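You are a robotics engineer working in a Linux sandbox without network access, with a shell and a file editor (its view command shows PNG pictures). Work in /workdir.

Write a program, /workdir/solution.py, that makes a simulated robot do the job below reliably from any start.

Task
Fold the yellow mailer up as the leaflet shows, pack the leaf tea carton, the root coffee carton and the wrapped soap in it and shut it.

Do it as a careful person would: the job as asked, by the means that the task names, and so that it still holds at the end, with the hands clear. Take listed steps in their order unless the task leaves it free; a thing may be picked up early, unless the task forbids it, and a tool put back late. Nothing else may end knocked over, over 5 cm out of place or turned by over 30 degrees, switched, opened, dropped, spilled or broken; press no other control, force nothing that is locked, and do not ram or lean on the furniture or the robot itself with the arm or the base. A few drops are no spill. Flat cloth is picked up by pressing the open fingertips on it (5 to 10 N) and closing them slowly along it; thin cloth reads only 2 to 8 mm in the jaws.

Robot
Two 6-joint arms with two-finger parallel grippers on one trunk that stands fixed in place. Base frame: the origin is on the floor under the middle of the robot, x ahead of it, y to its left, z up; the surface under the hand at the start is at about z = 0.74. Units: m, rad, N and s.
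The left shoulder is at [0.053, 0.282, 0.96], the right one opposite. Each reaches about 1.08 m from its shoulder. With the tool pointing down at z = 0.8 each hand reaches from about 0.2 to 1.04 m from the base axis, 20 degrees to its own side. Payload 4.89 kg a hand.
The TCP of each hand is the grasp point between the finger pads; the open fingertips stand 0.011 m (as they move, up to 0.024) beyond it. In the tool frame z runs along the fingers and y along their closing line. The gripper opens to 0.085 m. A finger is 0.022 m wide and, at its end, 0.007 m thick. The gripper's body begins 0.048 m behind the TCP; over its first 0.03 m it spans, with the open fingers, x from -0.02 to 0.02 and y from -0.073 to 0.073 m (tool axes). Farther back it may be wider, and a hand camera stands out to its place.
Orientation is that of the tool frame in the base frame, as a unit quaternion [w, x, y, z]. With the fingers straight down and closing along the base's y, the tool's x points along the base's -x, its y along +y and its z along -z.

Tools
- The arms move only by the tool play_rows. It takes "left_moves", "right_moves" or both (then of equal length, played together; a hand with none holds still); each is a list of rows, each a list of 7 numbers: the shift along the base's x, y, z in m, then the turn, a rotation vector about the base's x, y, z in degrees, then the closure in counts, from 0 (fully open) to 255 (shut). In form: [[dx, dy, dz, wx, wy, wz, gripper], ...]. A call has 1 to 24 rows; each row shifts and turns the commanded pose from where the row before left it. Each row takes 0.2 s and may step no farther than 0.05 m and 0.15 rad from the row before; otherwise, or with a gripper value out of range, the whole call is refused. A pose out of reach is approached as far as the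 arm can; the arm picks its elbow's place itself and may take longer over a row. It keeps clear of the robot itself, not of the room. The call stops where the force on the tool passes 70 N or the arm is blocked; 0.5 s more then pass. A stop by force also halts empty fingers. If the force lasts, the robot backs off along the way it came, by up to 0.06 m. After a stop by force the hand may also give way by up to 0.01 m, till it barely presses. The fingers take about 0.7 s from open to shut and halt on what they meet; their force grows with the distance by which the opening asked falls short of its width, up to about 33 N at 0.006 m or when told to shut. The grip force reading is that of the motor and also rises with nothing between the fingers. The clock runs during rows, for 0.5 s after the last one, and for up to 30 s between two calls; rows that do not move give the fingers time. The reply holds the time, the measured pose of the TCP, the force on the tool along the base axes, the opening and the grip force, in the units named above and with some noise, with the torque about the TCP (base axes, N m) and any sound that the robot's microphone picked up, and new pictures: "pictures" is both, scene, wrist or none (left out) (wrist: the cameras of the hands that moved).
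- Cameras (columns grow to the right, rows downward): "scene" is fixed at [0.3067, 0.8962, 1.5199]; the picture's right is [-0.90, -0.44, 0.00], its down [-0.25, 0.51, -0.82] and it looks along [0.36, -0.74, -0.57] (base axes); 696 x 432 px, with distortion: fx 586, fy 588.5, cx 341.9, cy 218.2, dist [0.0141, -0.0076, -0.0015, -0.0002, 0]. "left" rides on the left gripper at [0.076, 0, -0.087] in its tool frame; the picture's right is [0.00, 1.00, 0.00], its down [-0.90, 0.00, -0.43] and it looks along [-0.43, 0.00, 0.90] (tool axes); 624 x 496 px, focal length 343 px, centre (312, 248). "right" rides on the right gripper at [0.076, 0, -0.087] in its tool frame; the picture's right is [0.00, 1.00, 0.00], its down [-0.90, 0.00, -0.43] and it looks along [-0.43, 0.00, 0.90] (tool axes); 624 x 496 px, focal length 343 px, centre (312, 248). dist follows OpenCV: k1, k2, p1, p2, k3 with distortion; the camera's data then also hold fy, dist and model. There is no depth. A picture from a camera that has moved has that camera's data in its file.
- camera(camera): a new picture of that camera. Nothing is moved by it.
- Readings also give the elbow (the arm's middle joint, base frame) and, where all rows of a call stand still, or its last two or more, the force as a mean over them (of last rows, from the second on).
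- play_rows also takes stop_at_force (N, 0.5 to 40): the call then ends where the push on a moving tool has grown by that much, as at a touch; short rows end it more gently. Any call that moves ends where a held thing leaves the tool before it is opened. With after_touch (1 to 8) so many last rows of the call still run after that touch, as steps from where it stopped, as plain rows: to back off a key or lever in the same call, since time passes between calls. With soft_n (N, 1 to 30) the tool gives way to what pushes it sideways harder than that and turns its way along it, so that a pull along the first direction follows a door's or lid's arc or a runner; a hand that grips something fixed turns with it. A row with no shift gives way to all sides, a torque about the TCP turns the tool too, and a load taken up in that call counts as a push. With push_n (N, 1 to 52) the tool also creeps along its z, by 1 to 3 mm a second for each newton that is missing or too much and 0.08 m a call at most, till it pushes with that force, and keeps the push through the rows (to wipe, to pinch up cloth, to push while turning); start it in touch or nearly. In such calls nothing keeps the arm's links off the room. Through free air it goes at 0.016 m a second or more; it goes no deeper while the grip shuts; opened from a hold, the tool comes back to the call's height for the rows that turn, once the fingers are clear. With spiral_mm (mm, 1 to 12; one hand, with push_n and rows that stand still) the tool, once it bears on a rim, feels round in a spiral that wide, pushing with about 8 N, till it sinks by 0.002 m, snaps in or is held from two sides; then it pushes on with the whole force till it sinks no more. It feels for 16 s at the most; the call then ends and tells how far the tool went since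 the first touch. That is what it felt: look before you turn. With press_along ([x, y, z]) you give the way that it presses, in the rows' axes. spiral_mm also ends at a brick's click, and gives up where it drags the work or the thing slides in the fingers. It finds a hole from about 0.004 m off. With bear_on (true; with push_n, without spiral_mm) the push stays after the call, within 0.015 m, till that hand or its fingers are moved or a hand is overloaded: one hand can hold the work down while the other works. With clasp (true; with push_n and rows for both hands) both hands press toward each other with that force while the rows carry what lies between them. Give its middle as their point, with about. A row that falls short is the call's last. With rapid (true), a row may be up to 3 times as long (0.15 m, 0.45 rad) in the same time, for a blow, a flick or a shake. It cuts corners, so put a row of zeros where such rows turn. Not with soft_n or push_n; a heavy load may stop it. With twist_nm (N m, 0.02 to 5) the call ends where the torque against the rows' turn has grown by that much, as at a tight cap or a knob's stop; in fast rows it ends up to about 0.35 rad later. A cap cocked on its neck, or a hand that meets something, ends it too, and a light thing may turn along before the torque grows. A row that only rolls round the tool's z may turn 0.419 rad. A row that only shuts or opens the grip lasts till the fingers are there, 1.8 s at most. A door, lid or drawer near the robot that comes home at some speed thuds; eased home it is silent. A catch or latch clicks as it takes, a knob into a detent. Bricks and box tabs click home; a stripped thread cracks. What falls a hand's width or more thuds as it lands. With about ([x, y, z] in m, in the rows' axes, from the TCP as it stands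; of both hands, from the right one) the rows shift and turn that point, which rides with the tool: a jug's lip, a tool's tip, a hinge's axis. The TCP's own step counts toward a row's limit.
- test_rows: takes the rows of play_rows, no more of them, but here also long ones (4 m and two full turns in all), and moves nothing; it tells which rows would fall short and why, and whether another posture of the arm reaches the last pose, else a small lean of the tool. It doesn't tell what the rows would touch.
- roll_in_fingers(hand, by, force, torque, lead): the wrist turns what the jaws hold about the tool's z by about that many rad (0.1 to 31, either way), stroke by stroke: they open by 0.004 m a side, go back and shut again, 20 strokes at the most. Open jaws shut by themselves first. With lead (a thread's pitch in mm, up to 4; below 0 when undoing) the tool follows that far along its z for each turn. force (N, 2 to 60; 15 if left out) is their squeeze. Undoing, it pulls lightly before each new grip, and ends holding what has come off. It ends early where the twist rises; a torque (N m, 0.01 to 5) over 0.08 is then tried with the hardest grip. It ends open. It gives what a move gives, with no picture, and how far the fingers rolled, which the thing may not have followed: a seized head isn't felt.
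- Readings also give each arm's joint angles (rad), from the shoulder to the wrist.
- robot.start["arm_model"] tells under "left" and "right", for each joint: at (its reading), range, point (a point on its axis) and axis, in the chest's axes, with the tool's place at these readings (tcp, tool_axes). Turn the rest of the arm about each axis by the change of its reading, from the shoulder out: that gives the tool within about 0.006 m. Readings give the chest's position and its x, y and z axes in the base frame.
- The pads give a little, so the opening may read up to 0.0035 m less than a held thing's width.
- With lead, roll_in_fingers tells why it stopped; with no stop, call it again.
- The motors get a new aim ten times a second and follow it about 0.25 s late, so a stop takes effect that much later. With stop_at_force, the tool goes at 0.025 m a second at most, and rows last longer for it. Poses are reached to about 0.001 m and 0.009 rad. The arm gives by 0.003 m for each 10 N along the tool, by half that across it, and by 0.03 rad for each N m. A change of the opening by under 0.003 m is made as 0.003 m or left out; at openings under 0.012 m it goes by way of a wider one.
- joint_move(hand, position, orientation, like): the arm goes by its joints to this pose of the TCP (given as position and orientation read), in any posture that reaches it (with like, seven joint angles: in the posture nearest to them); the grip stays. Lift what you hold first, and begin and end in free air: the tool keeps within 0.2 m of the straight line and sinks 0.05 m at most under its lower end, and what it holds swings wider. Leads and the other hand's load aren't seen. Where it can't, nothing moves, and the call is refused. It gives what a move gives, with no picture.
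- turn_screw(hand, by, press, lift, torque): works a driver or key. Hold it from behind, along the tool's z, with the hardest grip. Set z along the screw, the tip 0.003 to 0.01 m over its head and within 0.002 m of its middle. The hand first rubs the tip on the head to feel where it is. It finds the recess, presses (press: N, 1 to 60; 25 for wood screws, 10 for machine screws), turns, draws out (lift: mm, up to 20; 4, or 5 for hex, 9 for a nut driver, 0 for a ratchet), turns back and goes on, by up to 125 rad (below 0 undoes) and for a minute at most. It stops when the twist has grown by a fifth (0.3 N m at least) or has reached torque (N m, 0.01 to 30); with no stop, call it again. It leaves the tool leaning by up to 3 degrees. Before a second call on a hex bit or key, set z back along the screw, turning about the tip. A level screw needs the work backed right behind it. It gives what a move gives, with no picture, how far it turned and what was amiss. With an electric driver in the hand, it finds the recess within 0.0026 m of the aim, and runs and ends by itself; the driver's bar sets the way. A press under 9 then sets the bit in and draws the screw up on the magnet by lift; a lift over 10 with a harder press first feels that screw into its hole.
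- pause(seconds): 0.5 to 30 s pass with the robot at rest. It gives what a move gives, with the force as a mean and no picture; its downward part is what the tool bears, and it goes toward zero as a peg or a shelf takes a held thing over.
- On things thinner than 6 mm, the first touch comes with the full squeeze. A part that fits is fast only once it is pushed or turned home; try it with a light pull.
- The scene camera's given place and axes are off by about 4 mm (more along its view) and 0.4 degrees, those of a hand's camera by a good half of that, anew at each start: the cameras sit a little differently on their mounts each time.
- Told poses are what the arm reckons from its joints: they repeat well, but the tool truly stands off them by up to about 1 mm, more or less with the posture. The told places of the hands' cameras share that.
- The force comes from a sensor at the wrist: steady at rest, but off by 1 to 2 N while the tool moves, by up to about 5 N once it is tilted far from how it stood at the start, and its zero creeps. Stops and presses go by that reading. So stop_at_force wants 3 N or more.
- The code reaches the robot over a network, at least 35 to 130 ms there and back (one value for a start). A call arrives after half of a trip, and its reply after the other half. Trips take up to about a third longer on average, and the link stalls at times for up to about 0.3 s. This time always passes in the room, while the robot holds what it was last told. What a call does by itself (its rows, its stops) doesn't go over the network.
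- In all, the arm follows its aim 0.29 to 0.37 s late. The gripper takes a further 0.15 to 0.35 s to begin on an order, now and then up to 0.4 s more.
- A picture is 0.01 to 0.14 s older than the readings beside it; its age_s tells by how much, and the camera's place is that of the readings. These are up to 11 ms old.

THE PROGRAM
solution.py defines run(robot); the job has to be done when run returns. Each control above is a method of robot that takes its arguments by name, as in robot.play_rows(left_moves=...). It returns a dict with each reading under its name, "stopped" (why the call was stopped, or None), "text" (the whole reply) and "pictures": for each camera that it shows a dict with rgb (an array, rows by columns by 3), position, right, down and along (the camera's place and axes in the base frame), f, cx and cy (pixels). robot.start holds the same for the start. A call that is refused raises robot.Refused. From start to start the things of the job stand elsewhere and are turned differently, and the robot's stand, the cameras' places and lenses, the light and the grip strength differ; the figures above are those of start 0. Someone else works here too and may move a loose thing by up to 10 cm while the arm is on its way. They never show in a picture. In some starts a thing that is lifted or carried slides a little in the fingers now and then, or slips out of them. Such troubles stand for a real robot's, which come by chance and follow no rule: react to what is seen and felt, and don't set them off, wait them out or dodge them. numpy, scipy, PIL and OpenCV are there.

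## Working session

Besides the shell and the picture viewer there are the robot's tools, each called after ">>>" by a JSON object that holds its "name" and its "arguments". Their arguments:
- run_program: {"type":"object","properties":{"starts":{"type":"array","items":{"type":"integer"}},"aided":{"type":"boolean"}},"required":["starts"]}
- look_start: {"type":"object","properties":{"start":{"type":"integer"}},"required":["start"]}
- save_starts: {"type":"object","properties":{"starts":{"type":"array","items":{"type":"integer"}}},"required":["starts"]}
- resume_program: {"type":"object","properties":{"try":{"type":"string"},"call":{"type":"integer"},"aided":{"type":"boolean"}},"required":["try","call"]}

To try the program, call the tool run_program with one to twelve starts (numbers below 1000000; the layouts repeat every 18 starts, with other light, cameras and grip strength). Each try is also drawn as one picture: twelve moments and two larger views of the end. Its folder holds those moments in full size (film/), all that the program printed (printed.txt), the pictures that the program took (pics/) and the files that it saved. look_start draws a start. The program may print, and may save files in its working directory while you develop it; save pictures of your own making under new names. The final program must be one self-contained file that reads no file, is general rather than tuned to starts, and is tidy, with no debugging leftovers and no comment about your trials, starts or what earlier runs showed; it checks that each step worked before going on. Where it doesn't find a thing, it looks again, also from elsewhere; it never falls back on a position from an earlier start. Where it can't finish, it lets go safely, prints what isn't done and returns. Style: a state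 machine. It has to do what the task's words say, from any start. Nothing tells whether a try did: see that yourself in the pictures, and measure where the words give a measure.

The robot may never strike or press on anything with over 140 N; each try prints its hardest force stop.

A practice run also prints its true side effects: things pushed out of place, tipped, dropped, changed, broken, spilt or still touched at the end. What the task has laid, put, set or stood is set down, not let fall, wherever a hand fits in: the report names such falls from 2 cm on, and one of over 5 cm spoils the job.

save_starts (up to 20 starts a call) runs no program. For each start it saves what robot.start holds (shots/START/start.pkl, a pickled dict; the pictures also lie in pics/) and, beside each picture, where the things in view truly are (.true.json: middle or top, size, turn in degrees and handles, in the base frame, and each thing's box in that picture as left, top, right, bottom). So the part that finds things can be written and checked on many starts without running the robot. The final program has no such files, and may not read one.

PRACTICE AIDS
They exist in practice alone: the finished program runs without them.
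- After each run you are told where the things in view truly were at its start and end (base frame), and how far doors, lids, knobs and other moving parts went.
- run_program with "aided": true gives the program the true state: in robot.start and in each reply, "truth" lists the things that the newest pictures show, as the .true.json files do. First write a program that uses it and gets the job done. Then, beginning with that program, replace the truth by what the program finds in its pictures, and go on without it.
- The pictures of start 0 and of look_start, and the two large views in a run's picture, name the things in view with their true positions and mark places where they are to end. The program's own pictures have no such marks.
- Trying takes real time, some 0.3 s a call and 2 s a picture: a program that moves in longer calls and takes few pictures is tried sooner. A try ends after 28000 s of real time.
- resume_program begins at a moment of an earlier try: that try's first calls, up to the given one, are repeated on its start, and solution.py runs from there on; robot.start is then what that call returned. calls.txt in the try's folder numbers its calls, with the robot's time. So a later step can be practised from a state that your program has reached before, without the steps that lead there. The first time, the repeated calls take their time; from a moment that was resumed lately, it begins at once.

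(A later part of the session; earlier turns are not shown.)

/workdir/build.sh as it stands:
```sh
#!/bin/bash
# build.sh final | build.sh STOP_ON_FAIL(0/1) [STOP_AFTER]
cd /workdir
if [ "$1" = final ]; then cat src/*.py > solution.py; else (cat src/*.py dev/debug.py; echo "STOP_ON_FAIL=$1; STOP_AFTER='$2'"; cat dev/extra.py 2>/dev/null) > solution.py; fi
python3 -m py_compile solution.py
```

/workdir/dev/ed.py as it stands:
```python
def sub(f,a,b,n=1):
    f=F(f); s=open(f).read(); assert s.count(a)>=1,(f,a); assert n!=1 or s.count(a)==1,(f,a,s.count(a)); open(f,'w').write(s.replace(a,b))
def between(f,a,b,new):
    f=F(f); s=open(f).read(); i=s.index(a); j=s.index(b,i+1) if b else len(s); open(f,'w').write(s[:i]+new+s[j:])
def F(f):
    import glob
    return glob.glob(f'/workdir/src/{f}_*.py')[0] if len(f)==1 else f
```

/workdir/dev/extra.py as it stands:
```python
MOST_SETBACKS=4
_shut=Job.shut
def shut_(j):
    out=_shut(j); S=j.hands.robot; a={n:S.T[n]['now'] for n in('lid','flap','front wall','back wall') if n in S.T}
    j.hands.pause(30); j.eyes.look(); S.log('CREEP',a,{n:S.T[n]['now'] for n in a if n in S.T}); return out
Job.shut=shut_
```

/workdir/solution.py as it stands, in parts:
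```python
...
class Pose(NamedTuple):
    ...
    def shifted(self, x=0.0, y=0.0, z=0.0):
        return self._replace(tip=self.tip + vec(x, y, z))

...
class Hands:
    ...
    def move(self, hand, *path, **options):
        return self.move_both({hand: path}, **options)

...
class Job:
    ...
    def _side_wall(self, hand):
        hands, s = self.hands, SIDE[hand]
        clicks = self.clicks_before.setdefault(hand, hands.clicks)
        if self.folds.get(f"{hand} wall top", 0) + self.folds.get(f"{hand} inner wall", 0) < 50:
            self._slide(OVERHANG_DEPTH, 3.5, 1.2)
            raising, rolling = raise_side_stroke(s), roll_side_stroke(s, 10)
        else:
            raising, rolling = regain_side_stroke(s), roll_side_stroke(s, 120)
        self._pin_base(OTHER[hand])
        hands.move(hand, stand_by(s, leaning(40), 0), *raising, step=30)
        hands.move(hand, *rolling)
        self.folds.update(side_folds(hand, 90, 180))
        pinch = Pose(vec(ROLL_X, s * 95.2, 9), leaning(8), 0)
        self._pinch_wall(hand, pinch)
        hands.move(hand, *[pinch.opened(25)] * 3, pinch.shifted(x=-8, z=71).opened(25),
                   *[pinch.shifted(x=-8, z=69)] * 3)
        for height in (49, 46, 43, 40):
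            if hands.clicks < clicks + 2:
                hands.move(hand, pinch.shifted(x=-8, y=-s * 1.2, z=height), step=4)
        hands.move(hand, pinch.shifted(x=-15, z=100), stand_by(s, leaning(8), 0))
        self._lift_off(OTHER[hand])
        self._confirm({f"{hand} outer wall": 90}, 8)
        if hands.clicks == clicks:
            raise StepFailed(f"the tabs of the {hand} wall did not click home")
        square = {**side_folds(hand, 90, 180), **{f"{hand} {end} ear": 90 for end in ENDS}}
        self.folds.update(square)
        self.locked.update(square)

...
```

```bash
cd /workdir; cat dev/sheet.py; cat dev/sum.sh
```

```text
import glob,json,sys,cv2,numpy as np
cells=[]
for d in sorted(glob.glob(f'/workdir/runs/{int(sys.argv[1]):03d}_*')):
    fs=sorted(glob.glob(d+'/pics/*.json'),key=lambda f:int(f.split('/')[-1].split('_')[0])); M=[json.load(open(f)) for f in fs]
    k=[i for i,m in enumerate(M) if abs(m['position'][2]-0.978)<0.005 and m['along'][0]>0.38 and m['along'][2]<-0.87][-1]
    a=cv2.imread(fs[k][:-4]+'png')[20:320,112:512]; b=cv2.imread(fs[-1][:-4]+'png')[110:335,162:462]
    c=np.hstack([cv2.resize(a,(240,180),interpolation=cv2.INTER_AREA),cv2.resize(b,(240,180),interpolation=cv2.INTER_AREA)]); cv2.putText(c,d.split('start')[1],(4,20),0,0.7,(0,0,255),2); cells.append(c)
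while len(cells)%3: cells.append(0*cells[0])
cv2.imwrite('/workdir/tmp/sheet.png',np.vstack([np.hstack(cells[i:i+3]) for i in range(0,len(cells),3)]))
#!/bin/bash
# sum.sh RUN : failures and last state of each start
for d in /workdir/runs/$(printf %03d $1)_start*; do echo "== ${d##*/}"; grep -h "FAILED" $d/log.txt | cut -c1-170; grep -h "DONE" $d/log.txt | tail -${2:-1} | cut -c1-190; done
```

```bash
cd /workdir && ls runs/053_start62 && cat runs/053_start62/printed.txt && tail -20 runs/053_start62/calls.txt && sed -n 311,497p src/e_job.py
```

```text
calls.txt
film
film.png
pics
printed.txt
solution.py
The mailer is folded, packed and shut.
417 679.0 s camera
418 679.1 s camera
419 680.4 s play_rows
420 681.6 s play_rows
421 682.9 s play_rows
422 683.9 s play_rows
423 684.0 s camera
424 684.1 s camera
425 684.2 s camera
426 688.9 s play_rows
427 694.4 s play_rows
428 695.8 s play_rows
429 698.5 s play_rows
430 703.1 s pause
431 705.6 s play_rows
432 707.8 s play_rows
433 711.2 s play_rows
434 711.4 s camera
435 711.5 s camera
436 711.6 s camera
            if place is not None:
                break
        if place is None and last is not None:
            place = find_good(views, good, last, 70, least_score=POOR_MATCH)
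        if place is None:
            raise StepFailed(f"the {good.name} is not to be found")
        self.goods[good] = place
        return place

    def _obstacles(self, good):
        """Points all over the mailer and the other goods, as far as they stand above the table."""
        faces = mailer_faces(self.place, self.folds)
        for other, place in self.goods.items():
            if other != good:
                faces += other.faces(place, self._floor(place))
        points = np.vstack([face.mean(0) + part * (face - face.mean(0)) for face in faces for part in (1, 0.6, 0.2)])
        return points[points[:, 2] > 2 * CARD]

    def _choose_grasp(self, good, place):
        """A grasp in reach and with room for the fingers, one to pack with if that can be; else None."""
        hand, obstacles = self._hand_for(place), seen_from(self._obstacles(good), self.place)
        for quarter, lean in ((0, 20), (90, 28), (0, 38), (90, 38), (0, 8)):
            width = good.length if quarter else good.width
            for heading in sorted(wrap(place[2] + quarter + vec(0, 180)), key=lambda h: abs(h + 15 * SIDE[hand])):
                spin = turn(z=heading - place[2])
                pose = Pose(spin @ vec(2, 0, 10), spin @ leaning(lean), width)
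                there = self._on_good(pose, place, self._floor(place)).opened(min(width + 18, 85))
                if (abs(heading) < 130 and not there.strikes(obstacles)
                        and self.hands.reaches(hand, there.shifted(x=8, z=90), there.shifted(x=8))):
                    return Grasp(hand, pose, lean == 20)
        return None

    def _still_there(self, good, hand):
        """Take a close look at a good, and correct its place. In the mailer the front wall blocks this view."""
        place = self.goods[good]
        closer = place if self._inside(place) else find_good(self.eyes.look(hand), good, place, 20, POOR_MATCH)
        if closer is None or apart(closer, place) > 15 or abs(wrap(closer[2] - place[2], 180)) > 10:
            return False
        self.goods[good] = vec(*closer[:2], place[2] + wrap(closer[2] - place[2], 180))
        return True

    def _grip(self, good, grasp):
        """Grip a good gently and lift it; tells whether that worked."""
        hands, hand, place = self.hands, grasp.hand, self.goods[good]
        floor, wide = self._floor(place), grasp.pose.opened(min(grasp.pose.width + 18, 85))
        self._make_way(OTHER[hand])
        above = self._on_good(wide, place, 90)
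        if abs(above.tip[1]) < 220 and above.tip[0] < 150:      # turn the hand above the lid, not beside it
            hands.move(hand, hands.pose(hand).at_height(230), above.at_height(230))
        hands.move(hand, above, self._on_good(wide, place, 45))
        if self._still_there(good, hand) and not hands.move(hand, self._on_good(wide, self.goods[good], floor),
                                                            step=6, touch=5):
            hands.move(hand, *[hands.pose(hand).opened(grasp.pose.width - 2.7)] * 2)
            if self._holds(grasp):
                self.load, hands.carrying = (good, grasp), True
                self._carry(hands.pose(hand).shifted(z=self._carry_height(place) - floor))
                return True
            hands.move(hand, *[hands.pose(hand).opened(wide.width)] * 3)
        hands.move(hand, self._on_good(wide, place, 130))
        return False

    def _pick(self, good):
        """One try at picking up a good where it was just found; tells whether it is now held.

        A good that lies awkwardly, so that there is no grasp or the last one failed right here, is drawn clear instead.
        """
        place, missed = self.goods[good], self.missed.pop(good, None)
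        grasp = self._choose_grasp(good, place)
        if grasp is None or missed is not None and apart(place, missed) < 15:
            self._draw_clear(good)
        elif not self._grip(good, grasp):
            self.missed[good] = place
        return self.load is not None

    def _draw_clear(self, good):
        """Draw a good to more open ground under a fingertip, which also lays one flat that leans or stands."""
        hands, place, obstacles = self.hands, self.goods[good], self._obstacles(good)
        hand, inside = self._side_of(place), self._inside(place)

        def openness(spot):
            to_edge = seen_from(spot, self.edge)[0]
            return min(apart(obstacles, spot).min(), to_edge, 90) - 0.3 * max(0, spot[0] - 800)

        spots = [vec(*place[:2], 0) + turn(z=way) @ vec(far, 0, 0) for way in range(0, 360, 15) for far in (30, 40, 50)]
        goal = max((spot for spot in spots if self._inside(spot) == inside), key=openness)
        start, end = (Pose(seen_from(vec(*spot[:2], 12), self.place), leaning(15), 0) for spot in (place, goal))
        start = start.toward(end, 5 / apart(place, goal))
        self._make_way(*HANDS)
        if inside:
            self._hold_side(OTHER[hand], 96)
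        hands.move(hand, *[start.at_height(150)] * 3, start.at_height(80))
        if hands.move(hand, start, step=2.5, touch=4) and hands.tip(hand)[2] < HEIGHT - 4:
            hands.drag(hand, end, 6, 80)
        hands.move(hand, hands.pose(hand).at_height(140))
        if inside:
            self._make_way(hand)
            self._release_side(OTHER[hand])
            self._observe()

    def _holds(self, grasp):
        return self.hands.grip(grasp.hand) > 1.2 and abs(self.hands.width(grasp.hand) - grasp.pose.width) < 4

    def _carry(self, *path, step=25, touch=None):
        """Move the held good along a path and feel whether it is still there."""
        (good, grasp), hands = self.load, self.hands
        width = hands.pose(grasp.hand).width
        try:
            touched = hands.move(grasp.hand, *[pose.opened(width) for pose in path], step=step, touch=touch)
            if self._holds(grasp):
                return touched
        except StepFailed:
            if self._holds(grasp):
                raise
        self.load, hands.carrying = None, False
        self.goods[good] = vec(*placed(hands.tip(grasp.hand), self.place)[:2], 0)
        raise StepFailed(f"the {good.name} slipped out of the fingers")

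    def _carry_beside(self):
        """Bring the held good round the lid to the side of the mailer."""
        s, lifted = SIDE[self.load[1].hand], self.hands.pose(self.load[1].hand)
        self._carry(lifted.shifted(y=s * max(0, 240 - s * lifted.tip[1])),
                    Pose(vec(-10, s * 240, lifted.tip[2]), leaning(np.degrees(np.arccos(-lifted.axes[2, 2]))), 0))

    def _check_seat(self):
        """Look whether the held good has slid along in the fingers, and correct the grasp."""
        good, grasp = self.load
        tip = placed(self.hands.tip(grasp.hand), self.place)
        views = [view.over(tip[2] - grasp.pose.tip[2]) for view in self.eyes.look(grasp.hand)]
        place = find_good(views, good, tip, 30, POOR_MATCH)
        if place is not None and grasp.packable:
            slid = seen_from(tip, (*place[:2], self.place[2] - grasp.heading))[0] - grasp.pose.tip[0]
            if abs(slid) > 5:
                self.load = good, Grasp(grasp.hand, grasp.pose.shifted(x=slid), abs(slid) < 18)

    def _lower(self, pose):
        """Lower the held good to pose, or till it rests on something: a touch counts once it is felt again."""
        for _ in range(5):
            height = self.hands.tip(self.load[1].hand)[2]
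            if not self._carry(pose, step=8, touch=5) or self.hands.tip(self.load[1].hand)[2] > height - 4:
                return

    def _release(self):
        (good, grasp), hands = self.load, self.hands
        self.load, hands.carrying = None, False
        there = hands.pose(grasp.hand).opened(grasp.pose.width + 5)
        hands.move(grasp.hand, there, there, there, there.shifted(z=25), there.shifted(x=-10, z=90))

    def _set_down(self, place):
        """Carry the held good to place, lower it till it rests there, and let go."""
        (good, grasp), hands = self.load, self.hands
        here = hands.pose(grasp.hand)
        over, there = (self._on_good(grasp.pose, place, z) for z in (self._carry_height(place), self._floor(place)))
        level = max(here.tip[2], over.tip[2])
        self._carry(here.at_height(level), over.at_height(level).shifted(x=-12), over.shifted(z=-8))
        self._lower(there)
        if hands.tip(grasp.hand)[2] > there.tip[2] + 25:
            self._carry(over)
            raise StepFailed(f"something is in the way of the {good.name}")
        self.goods[good] = place
        self._release()

    def _in_the_way(self, spot, clearance):
        """Whether the blank comes that close to a spot when it is slid out over the table's edge."""
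        tipping, overhang = self._at_depth(TIPPING_DEPTH), self._at_depth(OVERHANG_DEPTH)
        way = np.vstack([np.linspace(self.place, tipping, 8), np.linspace(tipping, overhang, 3)])
        return min(apart(np.vstack(mailer_faces(place, {})), spot).min() for place in way) < clearance

    def _put_by(self):
        """Set the held good down lengthways at a clear spot nearby, in easy reach and close to the mailer."""
        good, grasp = self.load
        s = SIDE[grasp.hand]
        facing = -s if self.folds.get("back wall", 0) > 15 else s   # the hand may lean over a flat blank only
        yaw = min((0, 180), key=lambda yaw: abs(wrap(yaw + grasp.heading - 10 * facing)))
        spots = placed(grid(np.arange(0, 221, 10), s * np.arange(220, 331, 10), 0), self._at_depth(TIPPING_DEPTH))
        others = [place for other, place in self.goods.items() if other != good]
        for spot in sorted(spots.reshape(-1, 3), key=lambda spot: apart(spot, self.goods[good]) + 2 * s * spot[1]):
            if spot[0] < 860 and all(apart(spot, other) > 100 for other in others) and not self._in_the_way(spot, 55):
                self._set_down(vec(*spot[:2], yaw))
                return
        raise StepFailed(f"there is no room for the {good.name}")

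    def _put_in(self):
        """Set the held good down in the mailer."""
        good, grasp = self.load
        self._track()
        self._carry(self.hands.pose(grasp.hand).shifted(y=-SIDE[grasp.hand] * 60))
        self._set_down(vec(*placed(vec(DROP_X, DROP_U * good.slot, 0), self.place)[:2], self.place[2] - grasp.heading))
```

```bash
cd /workdir && cat src/c_hands.py src/d_strokes.py
```

```text
# ---------------------------------------------------------------- moving

DOWN = np.diag([-1.0, 1.0, -1.0])
PAD_HALF = 11.0     # half the width of a finger
FINGER = 13.0       # thickness of a finger
PAD_END = 4.7       # ... at its very end


def leaning(forward):
    """Fingers down, jaws across the mailer, the hand leaning back toward the robot."""
    return turn(y=-forward) @ DOWN


def splayed(s, outward, forward):
    """Like leaning, with the hand also leaning out to side s."""
    return turn(y=-forward) @ turn(x=-s * outward) @ DOWN


def sideways(s, dip):
    """Fingers pointing in from side s and dipping below level, jaws along the mailer's x."""
    return turn(x=-s * (90 - dip)) @ turn(z=90 * s) @ DOWN


def tip_reach(width):
    """How far the fingertips stand beyond the TCP at this opening."""
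    return 10.8 + 0.945 * (np.sqrt(57 ** 2 - (width / 2 - 5.2) ** 2) - 43.1)


class Pose(NamedTuple):
    tip: np.ndarray     # midway between the ends of the fingers
    axes: np.ndarray
    width: float

    @property
    def tcp(self):
        return self.tip - self.axes[:, 2] * tip_reach(self.width)

    def shifted(self, x=0.0, y=0.0, z=0.0):
        return self._replace(tip=self.tip + vec(x, y, z))

    def opened(self, width):
        return self._replace(width=width)

    def placed(self, place):
        return Pose(placed(self.tip, place), turn(z=place[2]) @ self.axes, self.width)

    def seen_from(self, place):
        return Pose(seen_from(self.tip, place), turn(z=-place[2]) @ self.axes, self.width)

    def at_height(self, z):
        return self.shifted(z=z - self.tip[2])

    def strikes(self, points):
        """Whether any of the points is in the hand or between its fingers."""
        x, y, z = ((points - self.tip) @ self.axes).T
        half_x = np.interp(-z, [35, 70, 100, 110], [13, 21, 21, 57])
        half_y = np.interp(-z, [38, 44, 90], [self.width / 2 + 14, self.width / 2 + 29, 74])
        return np.any((z < 1) & (np.abs(x) < half_x) & (np.abs(y) < half_y))

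    def turn_to(self, goal):
        return Rotation.from_matrix(goal.axes @ self.axes.T).as_rotvec(degrees=True)

    def toward(self, goal, part):
        return Pose(self.tip + part * (goal.tip - self.tip), turn(*part * self.turn_to(goal)) @ self.axes,
                    self.width + part * (goal.width - self.width))

    def row_to(self, goal):
        closure = int(np.clip(round(255 * (1 - goal.width / 85.3)), 0, 255))
        return ((goal.tcp - self.tcp) / 1000).tolist() + self.turn_to(goal).tolist() + [closure]


class Hands:
    """Moves the fingertips along paths of poses. Paths are given in the frame of the place `frame`."""

    ROWS_A_CALL = 24

    def __init__(self, robot):
        self.robot = robot
        self.reply = robot.start
        self.frame = vec(0, 0, 0)
        self.aim = {hand: self._measured(hand, self.width(hand)) for hand in HANDS}
        self.clicks = 0
        self.carrying = False

    def width(self, hand):
        return 1000 * self.reply[f"{hand}_width"]

    def grip(self, hand):
        return self.reply[f"{hand}_gripper_force"]

    def force(self, hand):
        return np.array(self.reply[f"{hand}_force"]) @ turn(z=self.frame[2])

    def pose(self, hand):
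        """Where the hand was last sent."""
        return self.aim[hand].seen_from(self.frame)

    def tip(self, hand):
        """Where the fingertips are."""
        return self._measured(hand, self.width(hand)).seen_from(self.frame).tip

    def pause(self, seconds):
        self._note(self.robot.pause(seconds=seconds))

    def reaches(self, hand, *path):
        poses = [self.aim[hand]] + [pose.placed(self.frame) for pose in path]
        rows = [a.row_to(b) for a, b in zip(poses, poses[1:])]
        return "fall short" not in self.robot.test_rows(**{f"{hand}_moves": rows})["text"]

    def move(self, hand, *path, **options):
        return self.move_both({hand: path}, **options)

    def drag(self, hand, goal, force, height):
        """Move across to goal, the fingertips bearing with force N on what is under them, then up to that height."""
        self.move(hand, goal.at_height(self.pose(hand).tip[2]), step=2.2, push_n=force)
        self.move(hand, goal.at_height(height))
        self.aim = {**self.aim, hand: self._measured(hand, goal.width)}

    def move_both(self, paths, step=45.0, swing=8.0, touch=None, **options):
        """Follow the paths, at most step mm and swing degrees a row.

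        With touch, the move ends where the push on the tool grows by that many N; tells whether it did.
        """
        legs = max(len(path) for path in paths.values())
        goals = [{**self.aim, **{hand: path[min(leg, len(path) - 1)].placed(self.frame)
                                 for hand, path in paths.items()}} for leg in range(legs)]
        moving, todo = list(paths), self._divide(goals, step, swing)
        if touch:
            options["stop_at_force"] = touch
        while todo:
            batch = todo[:self.ROWS_A_CALL]
            rows = {f"{hand}_moves": [a[hand].row_to(b[hand]) for a, b in zip([self.aim] + batch, batch)]
                    for hand in moving}
            self._note(self.robot.play_rows(**rows, **options))
            stopped, text = self.reply["stopped"], self.reply["text"]
            if not stopped and "out of reach" not in text:
                self.aim, todo = batch[-1], todo[len(batch):]
                continue
            row = re.search(r"stopped in row (\d+)", text)
            todo = todo[(int(row[1]) if row else len(batch)) - 1:]
            self.aim = {hand: self._measured(hand, todo[0][hand].width) for hand in HANDS}
            if "left the tool" in text and not self.carrying:
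                moving, todo = HANDS, self._divide(todo, step, swing)
            elif touch and stopped and "blocked" not in text:
                return True
            else:
                raise StepFailed(f"the arm could not finish its move ({stopped or 'out of reach'})")
        return False

    def _divide(self, goals, step, swing):
        """The aims of both hands after each row on the way through the goals."""
        aims = []
        for here, there in zip([self.aim] + goals, goals):
            count = 1
            for hand in HANDS:
                a, b = here[hand], there[hand]
                way, angle = np.linalg.norm(b.tip - a.tip), np.linalg.norm(a.turn_to(b))
                tcp_way = way + 0.45 * angle + 0.4 * abs(b.width - a.width)
                count = max(count, int(np.ceil(max(way / step, angle / swing, tcp_way / 48) - 1e-6)))
            aims += [{hand: here[hand].toward(there[hand], (i + 1) / count) for hand in HANDS} for i in range(count)]
        return aims

    def _measured(self, hand, width):
        axes = Rotation.from_quat(np.roll(self.reply[f"{hand}_orientation"], -1)).as_matrix()
        tcp = 1000 * np.array(self.reply[f"{hand}_position"]) - TABLE_TOP
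        return Pose(tcp + axes[:, 2] * tip_reach(width), axes, width)

    def _note(self, reply):
        self.reply = reply
        self.clicks += sum(line.count("click") for line in reply["text"].splitlines() if line.startswith("heard"))


# ---------------------------------------------------------------- strokes
# Poses in the mailer's frame. s is the side of the hand (1 left, -1 right) and u a distance toward that side.
# The pads grip the card too well to slide on it, so each stroke follows the arc of the panel that it folds.

ROLL_X = -10    # where along a side wall the hand rolls it in


def lookout(s):
    """From here the hand's camera sees the whole mailer."""
    return Pose(vec(0, s * 230, 160), sideways(s, 20), 85)


def stand_by(s, axes, width):
    """Room to turn the hand, beside the mailer."""
    return Pose(vec(-40, s * 220, 150), axes, width)


def overhead(y, x=0, z=280):
    """From here the hand's camera looks down on the goods."""
    return Pose(vec(x, y, z), DOWN, 85)


def on_base(x, y, axes, width):
    """Fingertips just touching the card where it lies on the table."""
    return Pose(vec(x, y, CARD + PAD_HALF * abs(axes[2, 0]) + (width / 2 + PAD_END) * abs(axes[2, 1])), axes, width)


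def pinning(s):
    """Shut fingers on the base, off its middle, clear of the walls."""
    return on_base(5, s * 36, splayed(s, 5, 10), 0)


def on_front_wall():
    """Both fingertips just touching the top of the front wall."""
    return Pose(vec(-HALF_DEPTH, 0, HEIGHT), leaning(6), 85)


def on_side_wall(s, u):
    """Both fingertips just touching the top of a rolled side wall."""
    return Pose(vec(-12, s * (u - PAD_HALF * sin(18)), 65 + PAD_HALF * cos(18)), sideways(s, 18), 60)


def behind_wall(end, angle, radius, y, axes):
    """Shut fingertips on the outer face of the back (end 1) or front (end -1) wall, folded by angle."""
    along, inward = vec(end * cos(angle), 0, sin(angle)), vec(-end * sin(angle), 0, cos(angle))
    stand_off = CARD / 2 + PAD_HALF * abs(axes[:, 0] @ inward) + PAD_END * abs(axes[:, 1] @ inward)
    return Pose(vec(end * HALF_DEPTH, y, CARD / 2) + radius * along - stand_off * inward, axes, 0)


def behind_lid(s, angle, u=78):
    """Shut fingers as a rod behind the flat lid and back wall, folded by angle."""
    return Pose(vec(HALF_DEPTH + 122 * cos(angle), s * u, 122 * sin(angle)), sideways(s, 25), 0)


def ear_strokes(s, end):
    """The way in that sweeps an ear round against its wall, and the way out."""
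    def at(inside, u, z, axes=splayed(s, 52, 8)):
        return Pose(vec(end * (HALF_DEPTH - inside), s * u, z), axes, 0)

    steep = splayed(s, 48, 14 if end > 0 else 0)
    way_in = [at(-54, 175, 35), at(-54, 116, 22), at(-38, 116, 22), at(-23, 124, 22), at(-8, 128, 23), at(14, 128, 25),
              at(30, 112, 25), at(34, 97, 27), at(36, 82, 30, steep), at(18, 66, 32, steep)]
    return way_in, [at(33, 82, 30, steep), at(30, 175, 35)]


def upright_stroke(s, end):
    """Brings a wall that has leant out upright again: the front by a push, the back by a pinch on the lid's wing,
    which also bends the wing back, out of the side wall's way."""
    if end < 0:
        return [Pose(vec(x, s * u, 50), splayed(s, 52, 8), 0)
                for x, u in ((-100, 150), (-100, 75), (-66, 75), (-66, 75), (-90, 75), (-90, 175))]
    astride = Pose(vec(0, s * 9, 120), sideways(s, 35), 85).placed(vec(HALF_DEPTH - 1, s * LID_HALF, -s * 22))
    way_in = [astride.shifted(x, s * u) for x, u in ((0, 100), (32, 100), (32, 40), (-8, 40), (-8, 0))]
    return [*way_in, *[astride.opened(width) for width in (50, 20, 0, 0, 0, 0, 0, 0, 0, 60, 60, 60)],
            astride.shifted(10, s * 80, 20).opened(60)]


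def inner_pad(s, x, u, z, outward, forward, width):
    """The pose that has the end of the inner finger's pad at x, u, z."""
    return Pose(vec(x, s * (u + width / 2 * cos(outward)), z - width / 2 * sin(outward)),
                splayed(s, outward, forward), width)


def raise_side_stroke(s):
    """Reaches under the overhanging side panel and stands it up."""
    def under(angle, x, gap, outward, forward, width=0):
        u, z = HALF_WIDTH + 104 * cos(angle) + gap * sin(angle), CARD / 2 + 104 * sin(angle) - gap * cos(angle)
        return inner_pad(s, x, u, z, outward, forward, width)

    return ([Pose(vec(-90, s * 200, 70), leaning(45), 0), under(0, -80, 42, 0, 45), under(0, -38, 42, 0, 45)]
            + [under(angle, -38, 28 - 0.3 * angle, 0.9 * angle, 45) for angle in range(0, 61, 6)]
            + [under(65, -25, 7, 50, 30), under(70, ROLL_X, 6, 45, 8), under(70, ROLL_X, 6, 45, 8, 30)]
            + [under(angle, ROLL_X, 6, 80 - angle / 2, 8, 60) for angle in range(70, 91, 5)])


def regain_side_stroke(s):
    """Stands up a side wall that is partly rolled and has sprung back, with the outer finger."""
    def behind(angle, outward=50, width=85, radius=48):
        u, z = HALF_WIDTH + radius * cos(angle) + 2 * sin(angle), radius * sin(angle)
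        return inner_pad(s, ROLL_X, u - width * cos(outward), z + width * sin(outward), outward, 8, width)

    return ([behind(32, radius=130)] + [behind(angle) for angle in range(30, 91, 6)]
            + [behind(90, 37, 54), behind(90, 15, 50), behind(90, 0, 48)])


def roll_side_stroke(s, start):
    """Rolls the inner wall over the ears from the angle start on, the jaws coming down astride the side wall."""
    def over(angle):
        radius = np.interp(angle, [0, 90, 150], [41, 42, 53])
        gap = np.interp(angle, [0, 60], [6, CARD / 2])
        u = np.interp(angle, [90, 180], [HALF_WIDTH, 92.2]) - radius * sin(angle) + gap * cos(angle)
        return inner_pad(s, ROLL_X, u, 63 + radius * cos(angle) + gap * sin(angle), max(0, 35 - 0.27 * angle), 8,
                         60 if angle < 105 else min(60, 102 - u))

    return [over(angle) for angle in (*range(start, 121, 10), *range(125, 161, 5))]


def on_wing(s, angle):
    """The near finger on the outside of a wing folded by angle; toward 160 the far one backs the lid."""
    if angle < 54:      # the back of the finger touches the wing, then its end, then its pad
        corner, radius = vec(-FINGER, 6), 47
    elif angle < 90:
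        corner, radius = vec(-PAD_END, 0), 36.8
    else:
        corner, radius = vec(0, 0), 32.1
    x = HALF_DEPTH - radius * sin(angle) + CARD / 2 * cos(angle) - corner[0]
    u = LID_HALF + radius * cos(angle) + CARD / 2 * sin(angle) - corner[1] + PAD_HALF * sin(15)
    width = np.interp(angle, [110, 160], [42, HALF_DEPTH + CARD / 2 - x])
    return Pose(vec(x + width / 2, s * u, 118), sideways(s, 15), width)


def on_flap(s, angle, radius, width):
    """Jaws round the flap of the upright lid, folded by angle."""
    return Pose(vec(HALF_DEPTH - radius * sin(angle), s * 30, HEIGHT + LID + radius * cos(angle)),
                turn(y=-angle) @ sideways(s, 80), width)


def astride_flap(s, rise):
    """One finger on the lid, raised by rise, and one on the flap, which is bent in further as the lid sinks."""
    bend = np.interp(rise, [42, 55, 72, 85, 90], [115, 100, 74, 58, 46])
    slope, lean = bend - rise, max(0, bend / 2 - rise)
    crease = vec(HALF_DEPTH - LID * cos(rise), s * 10, HEIGHT + LID * sin(rise))
    if slope < -36:     # the back of the finger touches the flap, then its end, then its pad
        corner, radius = vec(-FINGER, 0, 6), 45
    elif slope < 0:
        corner, radius = vec(-PAD_END, 0, 0), 34.7
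    else:
        corner, radius = vec(0, 0, 0), 30
    pad = crease - radius * vec(cos(slope), 0, sin(slope)) + CARD / 2 * vec(-sin(slope), 0, cos(slope)) - corner
    jaw_line, lid_normal = vec(cos(lean), 0, sin(lean)), vec(sin(rise), 0, cos(rise))
    width = max(34, (CARD / 2 + (crease - pad) @ lid_normal) / (jaw_line @ lid_normal))
    return Pose(pad + jaw_line * width / 2, turn(y=-lean) @ sideways(s, 90), width)


def on_lid(s, rise, lean=0, width=60):
    """The far finger alone on the lid, raised by rise."""
    pad = vec(HALF_DEPTH, s * 10, HEIGHT) + turn(y=rise) @ vec(-74, 0, CARD / 2)
    return Pose(pad - width / 2 * vec(cos(lean), 0, sin(lean)), turn(y=-lean) @ sideways(s, 90), width)
```

```bash
cd /workdir && python3 - <<'EOF'
import sys; sys.path.insert(0,'dev')
from ed import *
sub('e','''        for height in (49, 46, 43, 40):
            if hands.clicks < clicks + 2:
                hands.move(hand, pinch.shifted(x=-8, y=-s * 1.2, z=height), step=4)
''','''        for height in (46, 43, 40):
            hands.move(hand, pinch.shifted(x=-8, y=-s * 2, z=height), step=4)
            if hands.clicks >= clicks + 2:
                break
''')
EOF
./build.sh final && diff solution.py tmp/sol_049.py
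```

```text
1429,1432c1429,1431
<         for height in (46, 43, 40):
<             hands.move(hand, pinch.shifted(x=-8, y=-s * 2, z=height), step=4)
<             if hands.clicks >= clicks + 2:
<                 break
---
>         for height in (49, 46, 43, 40):
>             if hands.clicks < clicks + 2:
>                 hands.move(hand, pinch.shifted(x=-8, y=-s * 1.2, z=height), step=4)
```

```bash
cd /workdir && diff solution.py tmp/sol_049.py; ls runs | tail -15
```

```text
1429,1432c1429,1431
<         for height in (46, 43, 40):
<             hands.move(hand, pinch.shifted(x=-8, y=-s * 2, z=height), step=4)
<             if hands.clicks >= clicks + 2:
<                 break
---
>         for height in (49, 46, 43, 40):
>             if hands.clicks < clicks + 2:
>                 hands.move(hand, pinch.shifted(x=-8, y=-s * 1.2, z=height), step=4)
048_start59
048_start60
048_start61
053_start62
053_start63
053_start64
053_start65
053_start66
053_start67
053_start68
053_start69
053_start70
053_start71
053_start73
053_start74
```

>>> {"name": "run_program", "arguments": {"starts": [75,76,77,78,79,90,80,81,82,83,84,85]}}

```text
start 75: the program ran to its end; ended at 707 s after 451 calls; force stops 0; side effects: none; picture: runs/054_start75/film.png
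truly, at the start (base frame, m): yellow mailer middle [0.772, -0.034, 0.741], turned -88.0 degrees; leaf tea carton middle [0.78, 0.272, 0.75], turned -63.0 degrees; yellow mailer inside top [0.776, -0.034, 0.743], turned -88.0 degrees; root coffee carton middle [0.719, -0.35, 0.75], turned 158.0 degrees; wrapped soap middle [0.848, -0.388, 0.749], turned -139.0 degrees; yellow mailer right inner wall middle [0.778, -0.23, 0.741], turned to 0.0 degrees (shut 90.0, open 0.0); yellow mailer right wall top middle [0.777, -0.197, 0.741], turned to 0.0 degrees (shut 90.0, open 0.0); crank knob middle [0.722, -0.525, 0.754], turned -90.0 degrees; yellow mailer right front ear middle [0.693, -0.155, 0.741], turned to -0.0 degrees (shut 90.0, open 0.0); yellow mailer left front ear middle [0.686, 0.082, 0.741], turned to -0.0 degrees (shut 90.0, open 0.0); yellow mailer right outer wall middle [0.776, -0.163, 0.741], turned to -0.0 degrees (shut 90.0, open 0.0); knurled nut middle [0.812, -0.525, 0.748], turned -90.0 degrees; yellow mailer front wall middle [0.688, -0.037, 0.741], turned to 0.0 degrees (shut 90.0, open 0.0); mill drawer middle [0.703, -0.605, 0.758], turned -90.0 degrees; yellow mailer left wall top middle [0.768, 0.128, 0.741], turned to 0.0 degrees (shut 90.0, open 0.0); yellow mailer left outer wall middle [0.769, 0.095, 0.741], turned to -0.0 degrees (shut 90.0, open 0.0)
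truly, at the end (base frame, m): yellow mailer right wall top middle [0.675, -0.122, 0.803], turned to 87.9 degrees (shut 90.0, open 0.0); yellow mailer left wall top middle [0.671, 0.068, 0.802], turned to 94.9 degrees (shut 90.0, open 0.0); yellow mailer right outer wall middle [0.675, -0.126, 0.772], turned to 89.5 degrees (shut 90.0, open 0.0); yellow mailer left outer wall middle [0.671, 0.071, 0.772], turned to 89.6 degrees (shut 90.0, open 0.0); yellow mailer right inner wall middle [0.674, -0.119, 0.773], turned to 91.5 degrees (shut 90.0, open 0.0); yellow mailer left inner wall middle [0.671, 0.065, 0.772], turned to 85.2 degrees (shut 90.0, open 0.0); yellow mailer right lid wing middle [0.675, -0.112, 0.778], turned to 95.6 degrees (shut 90.0, open 0.0); yellow mailer left lid wing middle [0.672, 0.058, 0.778], turned to 95.4 degrees (shut 90.0, open 0.0); yellow mailer lid middle [0.673, -0.027, 0.8], turned to 91.4 degrees (shut 90.0, open 0.0); yellow mailer tuck flap middle [0.621, -0.028, 0.771], turned to 88.2 degrees (shut 90.0, open 0.0); yellow mailer front wall middle [0.618, -0.028, 0.772], turned to 89.3 degrees (shut 90.0, open 0.0); yellow mailer back wall middle [0.726, -0.026, 0.772], turned to 91.1 degrees (shut 90.0, open 0.0); crank knob middle [0.722, -0.525, 0.754], turned -90.0 degrees; knurled nut middle [0.812, -0.525, 0.748], turned -90.0 degrees; mill drawer middle [0.703, -0.605, 0.758], turned -90.0 degrees; mill hopper middle [0.897, -0.58, 0.765], turned -90.0 degrees
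truly, parts that move: yellow mailer right inner wall turns from 90 (shut) to 0 (open) degrees: 0 at the start, 0 to 108.4 on the way, 91.5 at the end; yellow mailer right wall top turns from 90 (shut) to 0 (open) degrees: 0 at the start, -0.1 to 98.1 on the way, 87.9 at the end; yellow mailer right front ear turns from 90 (shut) to 0 (open) degrees: -0 at the start, -36.7 to 160.9 on the way, 89.5 at the end; yellow mailer left front ear turns from 90 (shut) to 0 (open) degrees: -0 at the start, -36.7 to 162.3 on the way, 89.5 at the end; yellow mailer right outer wall turns from 90 (shut) to 0 (open) degrees: -0 at the start, -0 to 90.3 on the way, 89.5 at the end; yellow mailer front wall turns from 90 (shut) to 0 (open) degrees: 0 at the start, -2.9 to 149.2 on the way, 89.3 at the end; yellow mailer left wall top turns from 90 (shut) to 0 (open) degrees: 0 at the start, -0.1 to 98.5 on the way, 94.9 at the end; yellow mailer left outer wall turns from 90 (shut) to 0 (open) degrees: -0 at the start, -0 to 90.4 on the way, 89.6 at the end
Setback while packing the goods: the root coffee carton slipped out of the fingers.
The mailer is folded, packed and shut.

start 76: the program ran to its end; ended at 734 s after 440 calls; force stops 0; side effects: none; picture: runs/054_start76/film.png
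truly, at the start (base frame, m): yellow mailer middle [0.714, 0.123, 0.741], turned -88.0 degrees; leaf tea carton middle [0.867, 0.416, 0.75], turned -123.0 degrees; yellow mailer inside top [0.718, 0.123, 0.743], turned -88.0 degrees; root coffee carton middle [0.709, -0.184, 0.75], turned 143.0 degrees; wrapped soap middle [0.832, -0.109, 0.749], turned -17.0 degrees; crank knob middle [0.722, -0.325, 0.754], turned -90.0 degrees; yellow mailer right inner wall middle [0.719, -0.073, 0.741], turned to 0.0 degrees (shut 90.0, open 0.0); knurled nut middle [0.812, -0.325, 0.748], turned -90.0 degrees; yellow mailer right wall top middle [0.718, -0.04, 0.741], turned to 0.0 degrees (shut 90.0, open 0.0); mill drawer middle [0.703, -0.405, 0.758], turned -90.0 degrees; yellow mailer left inner wall middle [0.708, 0.319, 0.741], turned to 0.0 degrees (shut 90.0, open 0.0); yellow mailer right outer wall middle [0.717, -0.006, 0.741], turned to -0.0 degrees (shut 90.0, open 0.0); yellow mailer left wall top middle [0.709, 0.285, 0.741], turned to 0.0 degrees (shut 90.0, open 0.0); yellow mailer right front ear middle [0.634, 0.002, 0.741], turned to -0.0 degrees (shut 90.0, open 0.0); yellow mailer left front ear middle [0.627, 0.239, 0.741], turned to -0.0 degrees (shut 90.0, open 0.0); yellow mailer left outer wall middle [0.71, 0.252, 0.741], turned to -0.0 degrees (shut 90.0, open 0.0)
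truly, at the end (base frame, m): yellow mailer middle [0.673, 0.114, 0.742], turned -90.0 degrees; yellow mailer left wall top middle [0.673, 0.21, 0.803], turned to 87.0 degrees (shut 90.0, open 0.0); yellow mailer right wall top middle [0.673, 0.019, 0.802], turned to 94.9 degrees (shut 90.0, open 0.0); yellow mailer left outer wall middle [0.673, 0.213, 0.772], turned to 89.6 degrees (shut 90.0, open 0.0); yellow mailer right outer wall middle [0.673, 0.016, 0.772], turned to 89.6 degrees (shut 90.0, open 0.0); yellow mailer left inner wall middle [0.673, 0.206, 0.773], turned to 92.3 degrees (shut 90.0, open 0.0); yellow mailer left lid wing middle [0.674, 0.201, 0.779], turned to 92.2 degrees (shut 90.0, open 0.0); yellow mailer right lid wing middle [0.673, 0.028, 0.779], turned to 92.1 degrees (shut 90.0, open 0.0); yellow mailer right inner wall middle [0.673, 0.023, 0.772], turned to 85.4 degrees (shut 90.0, open 0.0); crank knob middle [0.722, -0.325, 0.754], turned -90.0 degrees; yellow mailer lid middle [0.673, 0.114, 0.801], turned to 90.4 degrees (shut 90.0, open 0.0); yellow mailer tuck flap middle [0.622, 0.115, 0.772], turned to 89.2 degrees (shut 90.0, open 0.0); yellow mailer back wall middle [0.726, 0.114, 0.772], turned to 91.2 degrees (shut 90.0, open 0.0); yellow mailer front wall middle [0.619, 0.115, 0.772], turned to 89.2 degrees (shut 90.0, open 0.0); knurled nut middle [0.812, -0.325, 0.748], turned -90.0 degrees; mill drawer middle [0.703, -0.405, 0.758], turned -90.0 degrees
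truly, parts that move: yellow mailer right inner wall turns from 90 (shut) to 0 (open) degrees: 0 at the start, 0 to 109.2 on the way, 85.4 at the end; yellow mailer right wall top turns from 90 (shut) to 0 (open) degrees: 0 at the start, -0.1 to 99 on the way, 94.9 at the end; yellow mailer left inner wall turns from 90 (shut) to 0 (open) degrees: 0 at the start, 0 to 108.5 on the way, 92.3 at the end; yellow mailer right outer wall turns from 90 (shut) to 0 (open) degrees: -0 at the start, -0 to 90.4 on the way, 89.6 at the end; yellow mailer left wall top turns from 90 (shut) to 0 (open) degrees: 0 at the start, -0.1 to 98.3 on the way, 87 at the end; yellow mailer right front ear turns from 90 (shut) to 0 (open) degrees: -0 at the start, -34.8 to 155.5 on the way, 89.5 at the end; yellow mailer left front ear turns from 90 (shut) to 0 (open) degrees: -0 at the start, -34.8 to 159.5 on the way, 89.5 at the end; yellow mailer left outer wall turns from 90 (shut) to 0 (open) degrees: -0 at the start, -0 to 90.4 on the way, 89.6 at the end
The mailer is folded, packed and shut.

start 77: the program ran to its end; ended at 715 s after 442 calls; force stops 0; side effects: none; picture: runs/054_start77/film.png
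truly, at the start (base frame, m): yellow mailer middle [0.76, 0.002, 0.741], turned -72.0 degrees; leaf tea carton middle [0.758, 0.307, 0.75], turned -98.0 degrees; yellow mailer inside top [0.764, 0.003, 0.743], turned -72.0 degrees; root coffee carton middle [0.929, -0.233, 0.75], turned 178.0 degrees; wrapped soap middle [0.811, -0.297, 0.749], turned 84.0 degrees; yellow mailer right front ear middle [0.718, -0.136, 0.741], turned to -0.0 degrees (shut 90.0, open 0.0); crank knob middle [0.722, -0.425, 0.754], turned -90.0 degrees; yellow mailer left front ear middle [0.644, 0.089, 0.741], turned to -0.0 degrees (shut 90.0, open 0.0); yellow mailer right inner wall middle [0.821, -0.184, 0.741], turned to 0.0 degrees (shut 90.0, open 0.0); yellow mailer left inner wall middle [0.699, 0.189, 0.741], turned to 0.0 degrees (shut 90.0, open 0.0); yellow mailer right wall top middle [0.81, -0.153, 0.741], turned to 0.0 degrees (shut 90.0, open 0.0); yellow mailer left wall top middle [0.709, 0.157, 0.741], turned to 0.0 degrees (shut 90.0, open 0.0); yellow mailer left outer wall middle [0.72, 0.125, 0.741], turned to -0.0 degrees (shut 90.0, open 0.0); yellow mailer right outer wall middle [0.8, -0.12, 0.741], turned to -0.0 degrees (shut 90.0, open 0.0); knurled nut middle [0.812, -0.425, 0.748], turned -90.0 degrees; mill drawer middle [0.703, -0.505, 0.758], turned -90.0 degrees
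truly, at the end (base frame, m): yellow mailer middle [0.671, -0.005, 0.742], turned -90.0 degrees; yellow mailer left wall top middle [0.671, 0.09, 0.803], turned to 88.1 degrees (shut 90.0, open 0.0); yellow mailer right wall top middle [0.671, -0.1, 0.802], turned to 94.9 degrees (shut 90.0, open 0.0); yellow mailer right outer wall middle [0.671, -0.104, 0.772], turned to 89.6 degrees (shut 90.0, open 0.0); yellow mailer left outer wall middle [0.671, 0.093, 0.772], turned to 89.5 degrees (shut 90.0, open 0.0); yellow mailer right inner wall middle [0.671, -0.097, 0.772], turned to 85.4 degrees (shut 90.0, open 0.0); yellow mailer left inner wall middle [0.671, 0.086, 0.773], turned to 91.2 degrees (shut 90.0, open 0.0); yellow mailer right lid wing middle [0.672, -0.091, 0.778], turned to 92.8 degrees (shut 90.0, open 0.0); yellow mailer left lid wing middle [0.672, 0.08, 0.778], turned to 94.7 degrees (shut 90.0, open 0.0); crank knob middle [0.722, -0.425, 0.754], turned -90.0 degrees; yellow mailer lid middle [0.672, -0.005, 0.8], turned to 91.3 degrees (shut 90.0, open 0.0); knurled nut middle [0.812, -0.425, 0.748], turned -90.0 degrees; yellow mailer back wall middle [0.725, -0.005, 0.772], turned to 91.2 degrees (shut 90.0, open 0.0); yellow mailer tuck flap middle [0.62, -0.005, 0.771], turned to 88.3 degrees (shut 90.0, open 0.0); yellow mailer front wall middle [0.617, -0.005, 0.772], turned to 89.2 degrees (shut 90.0, open 0.0); mill drawer middle [0.703, -0.505, 0.758], turned -90.0 degrees
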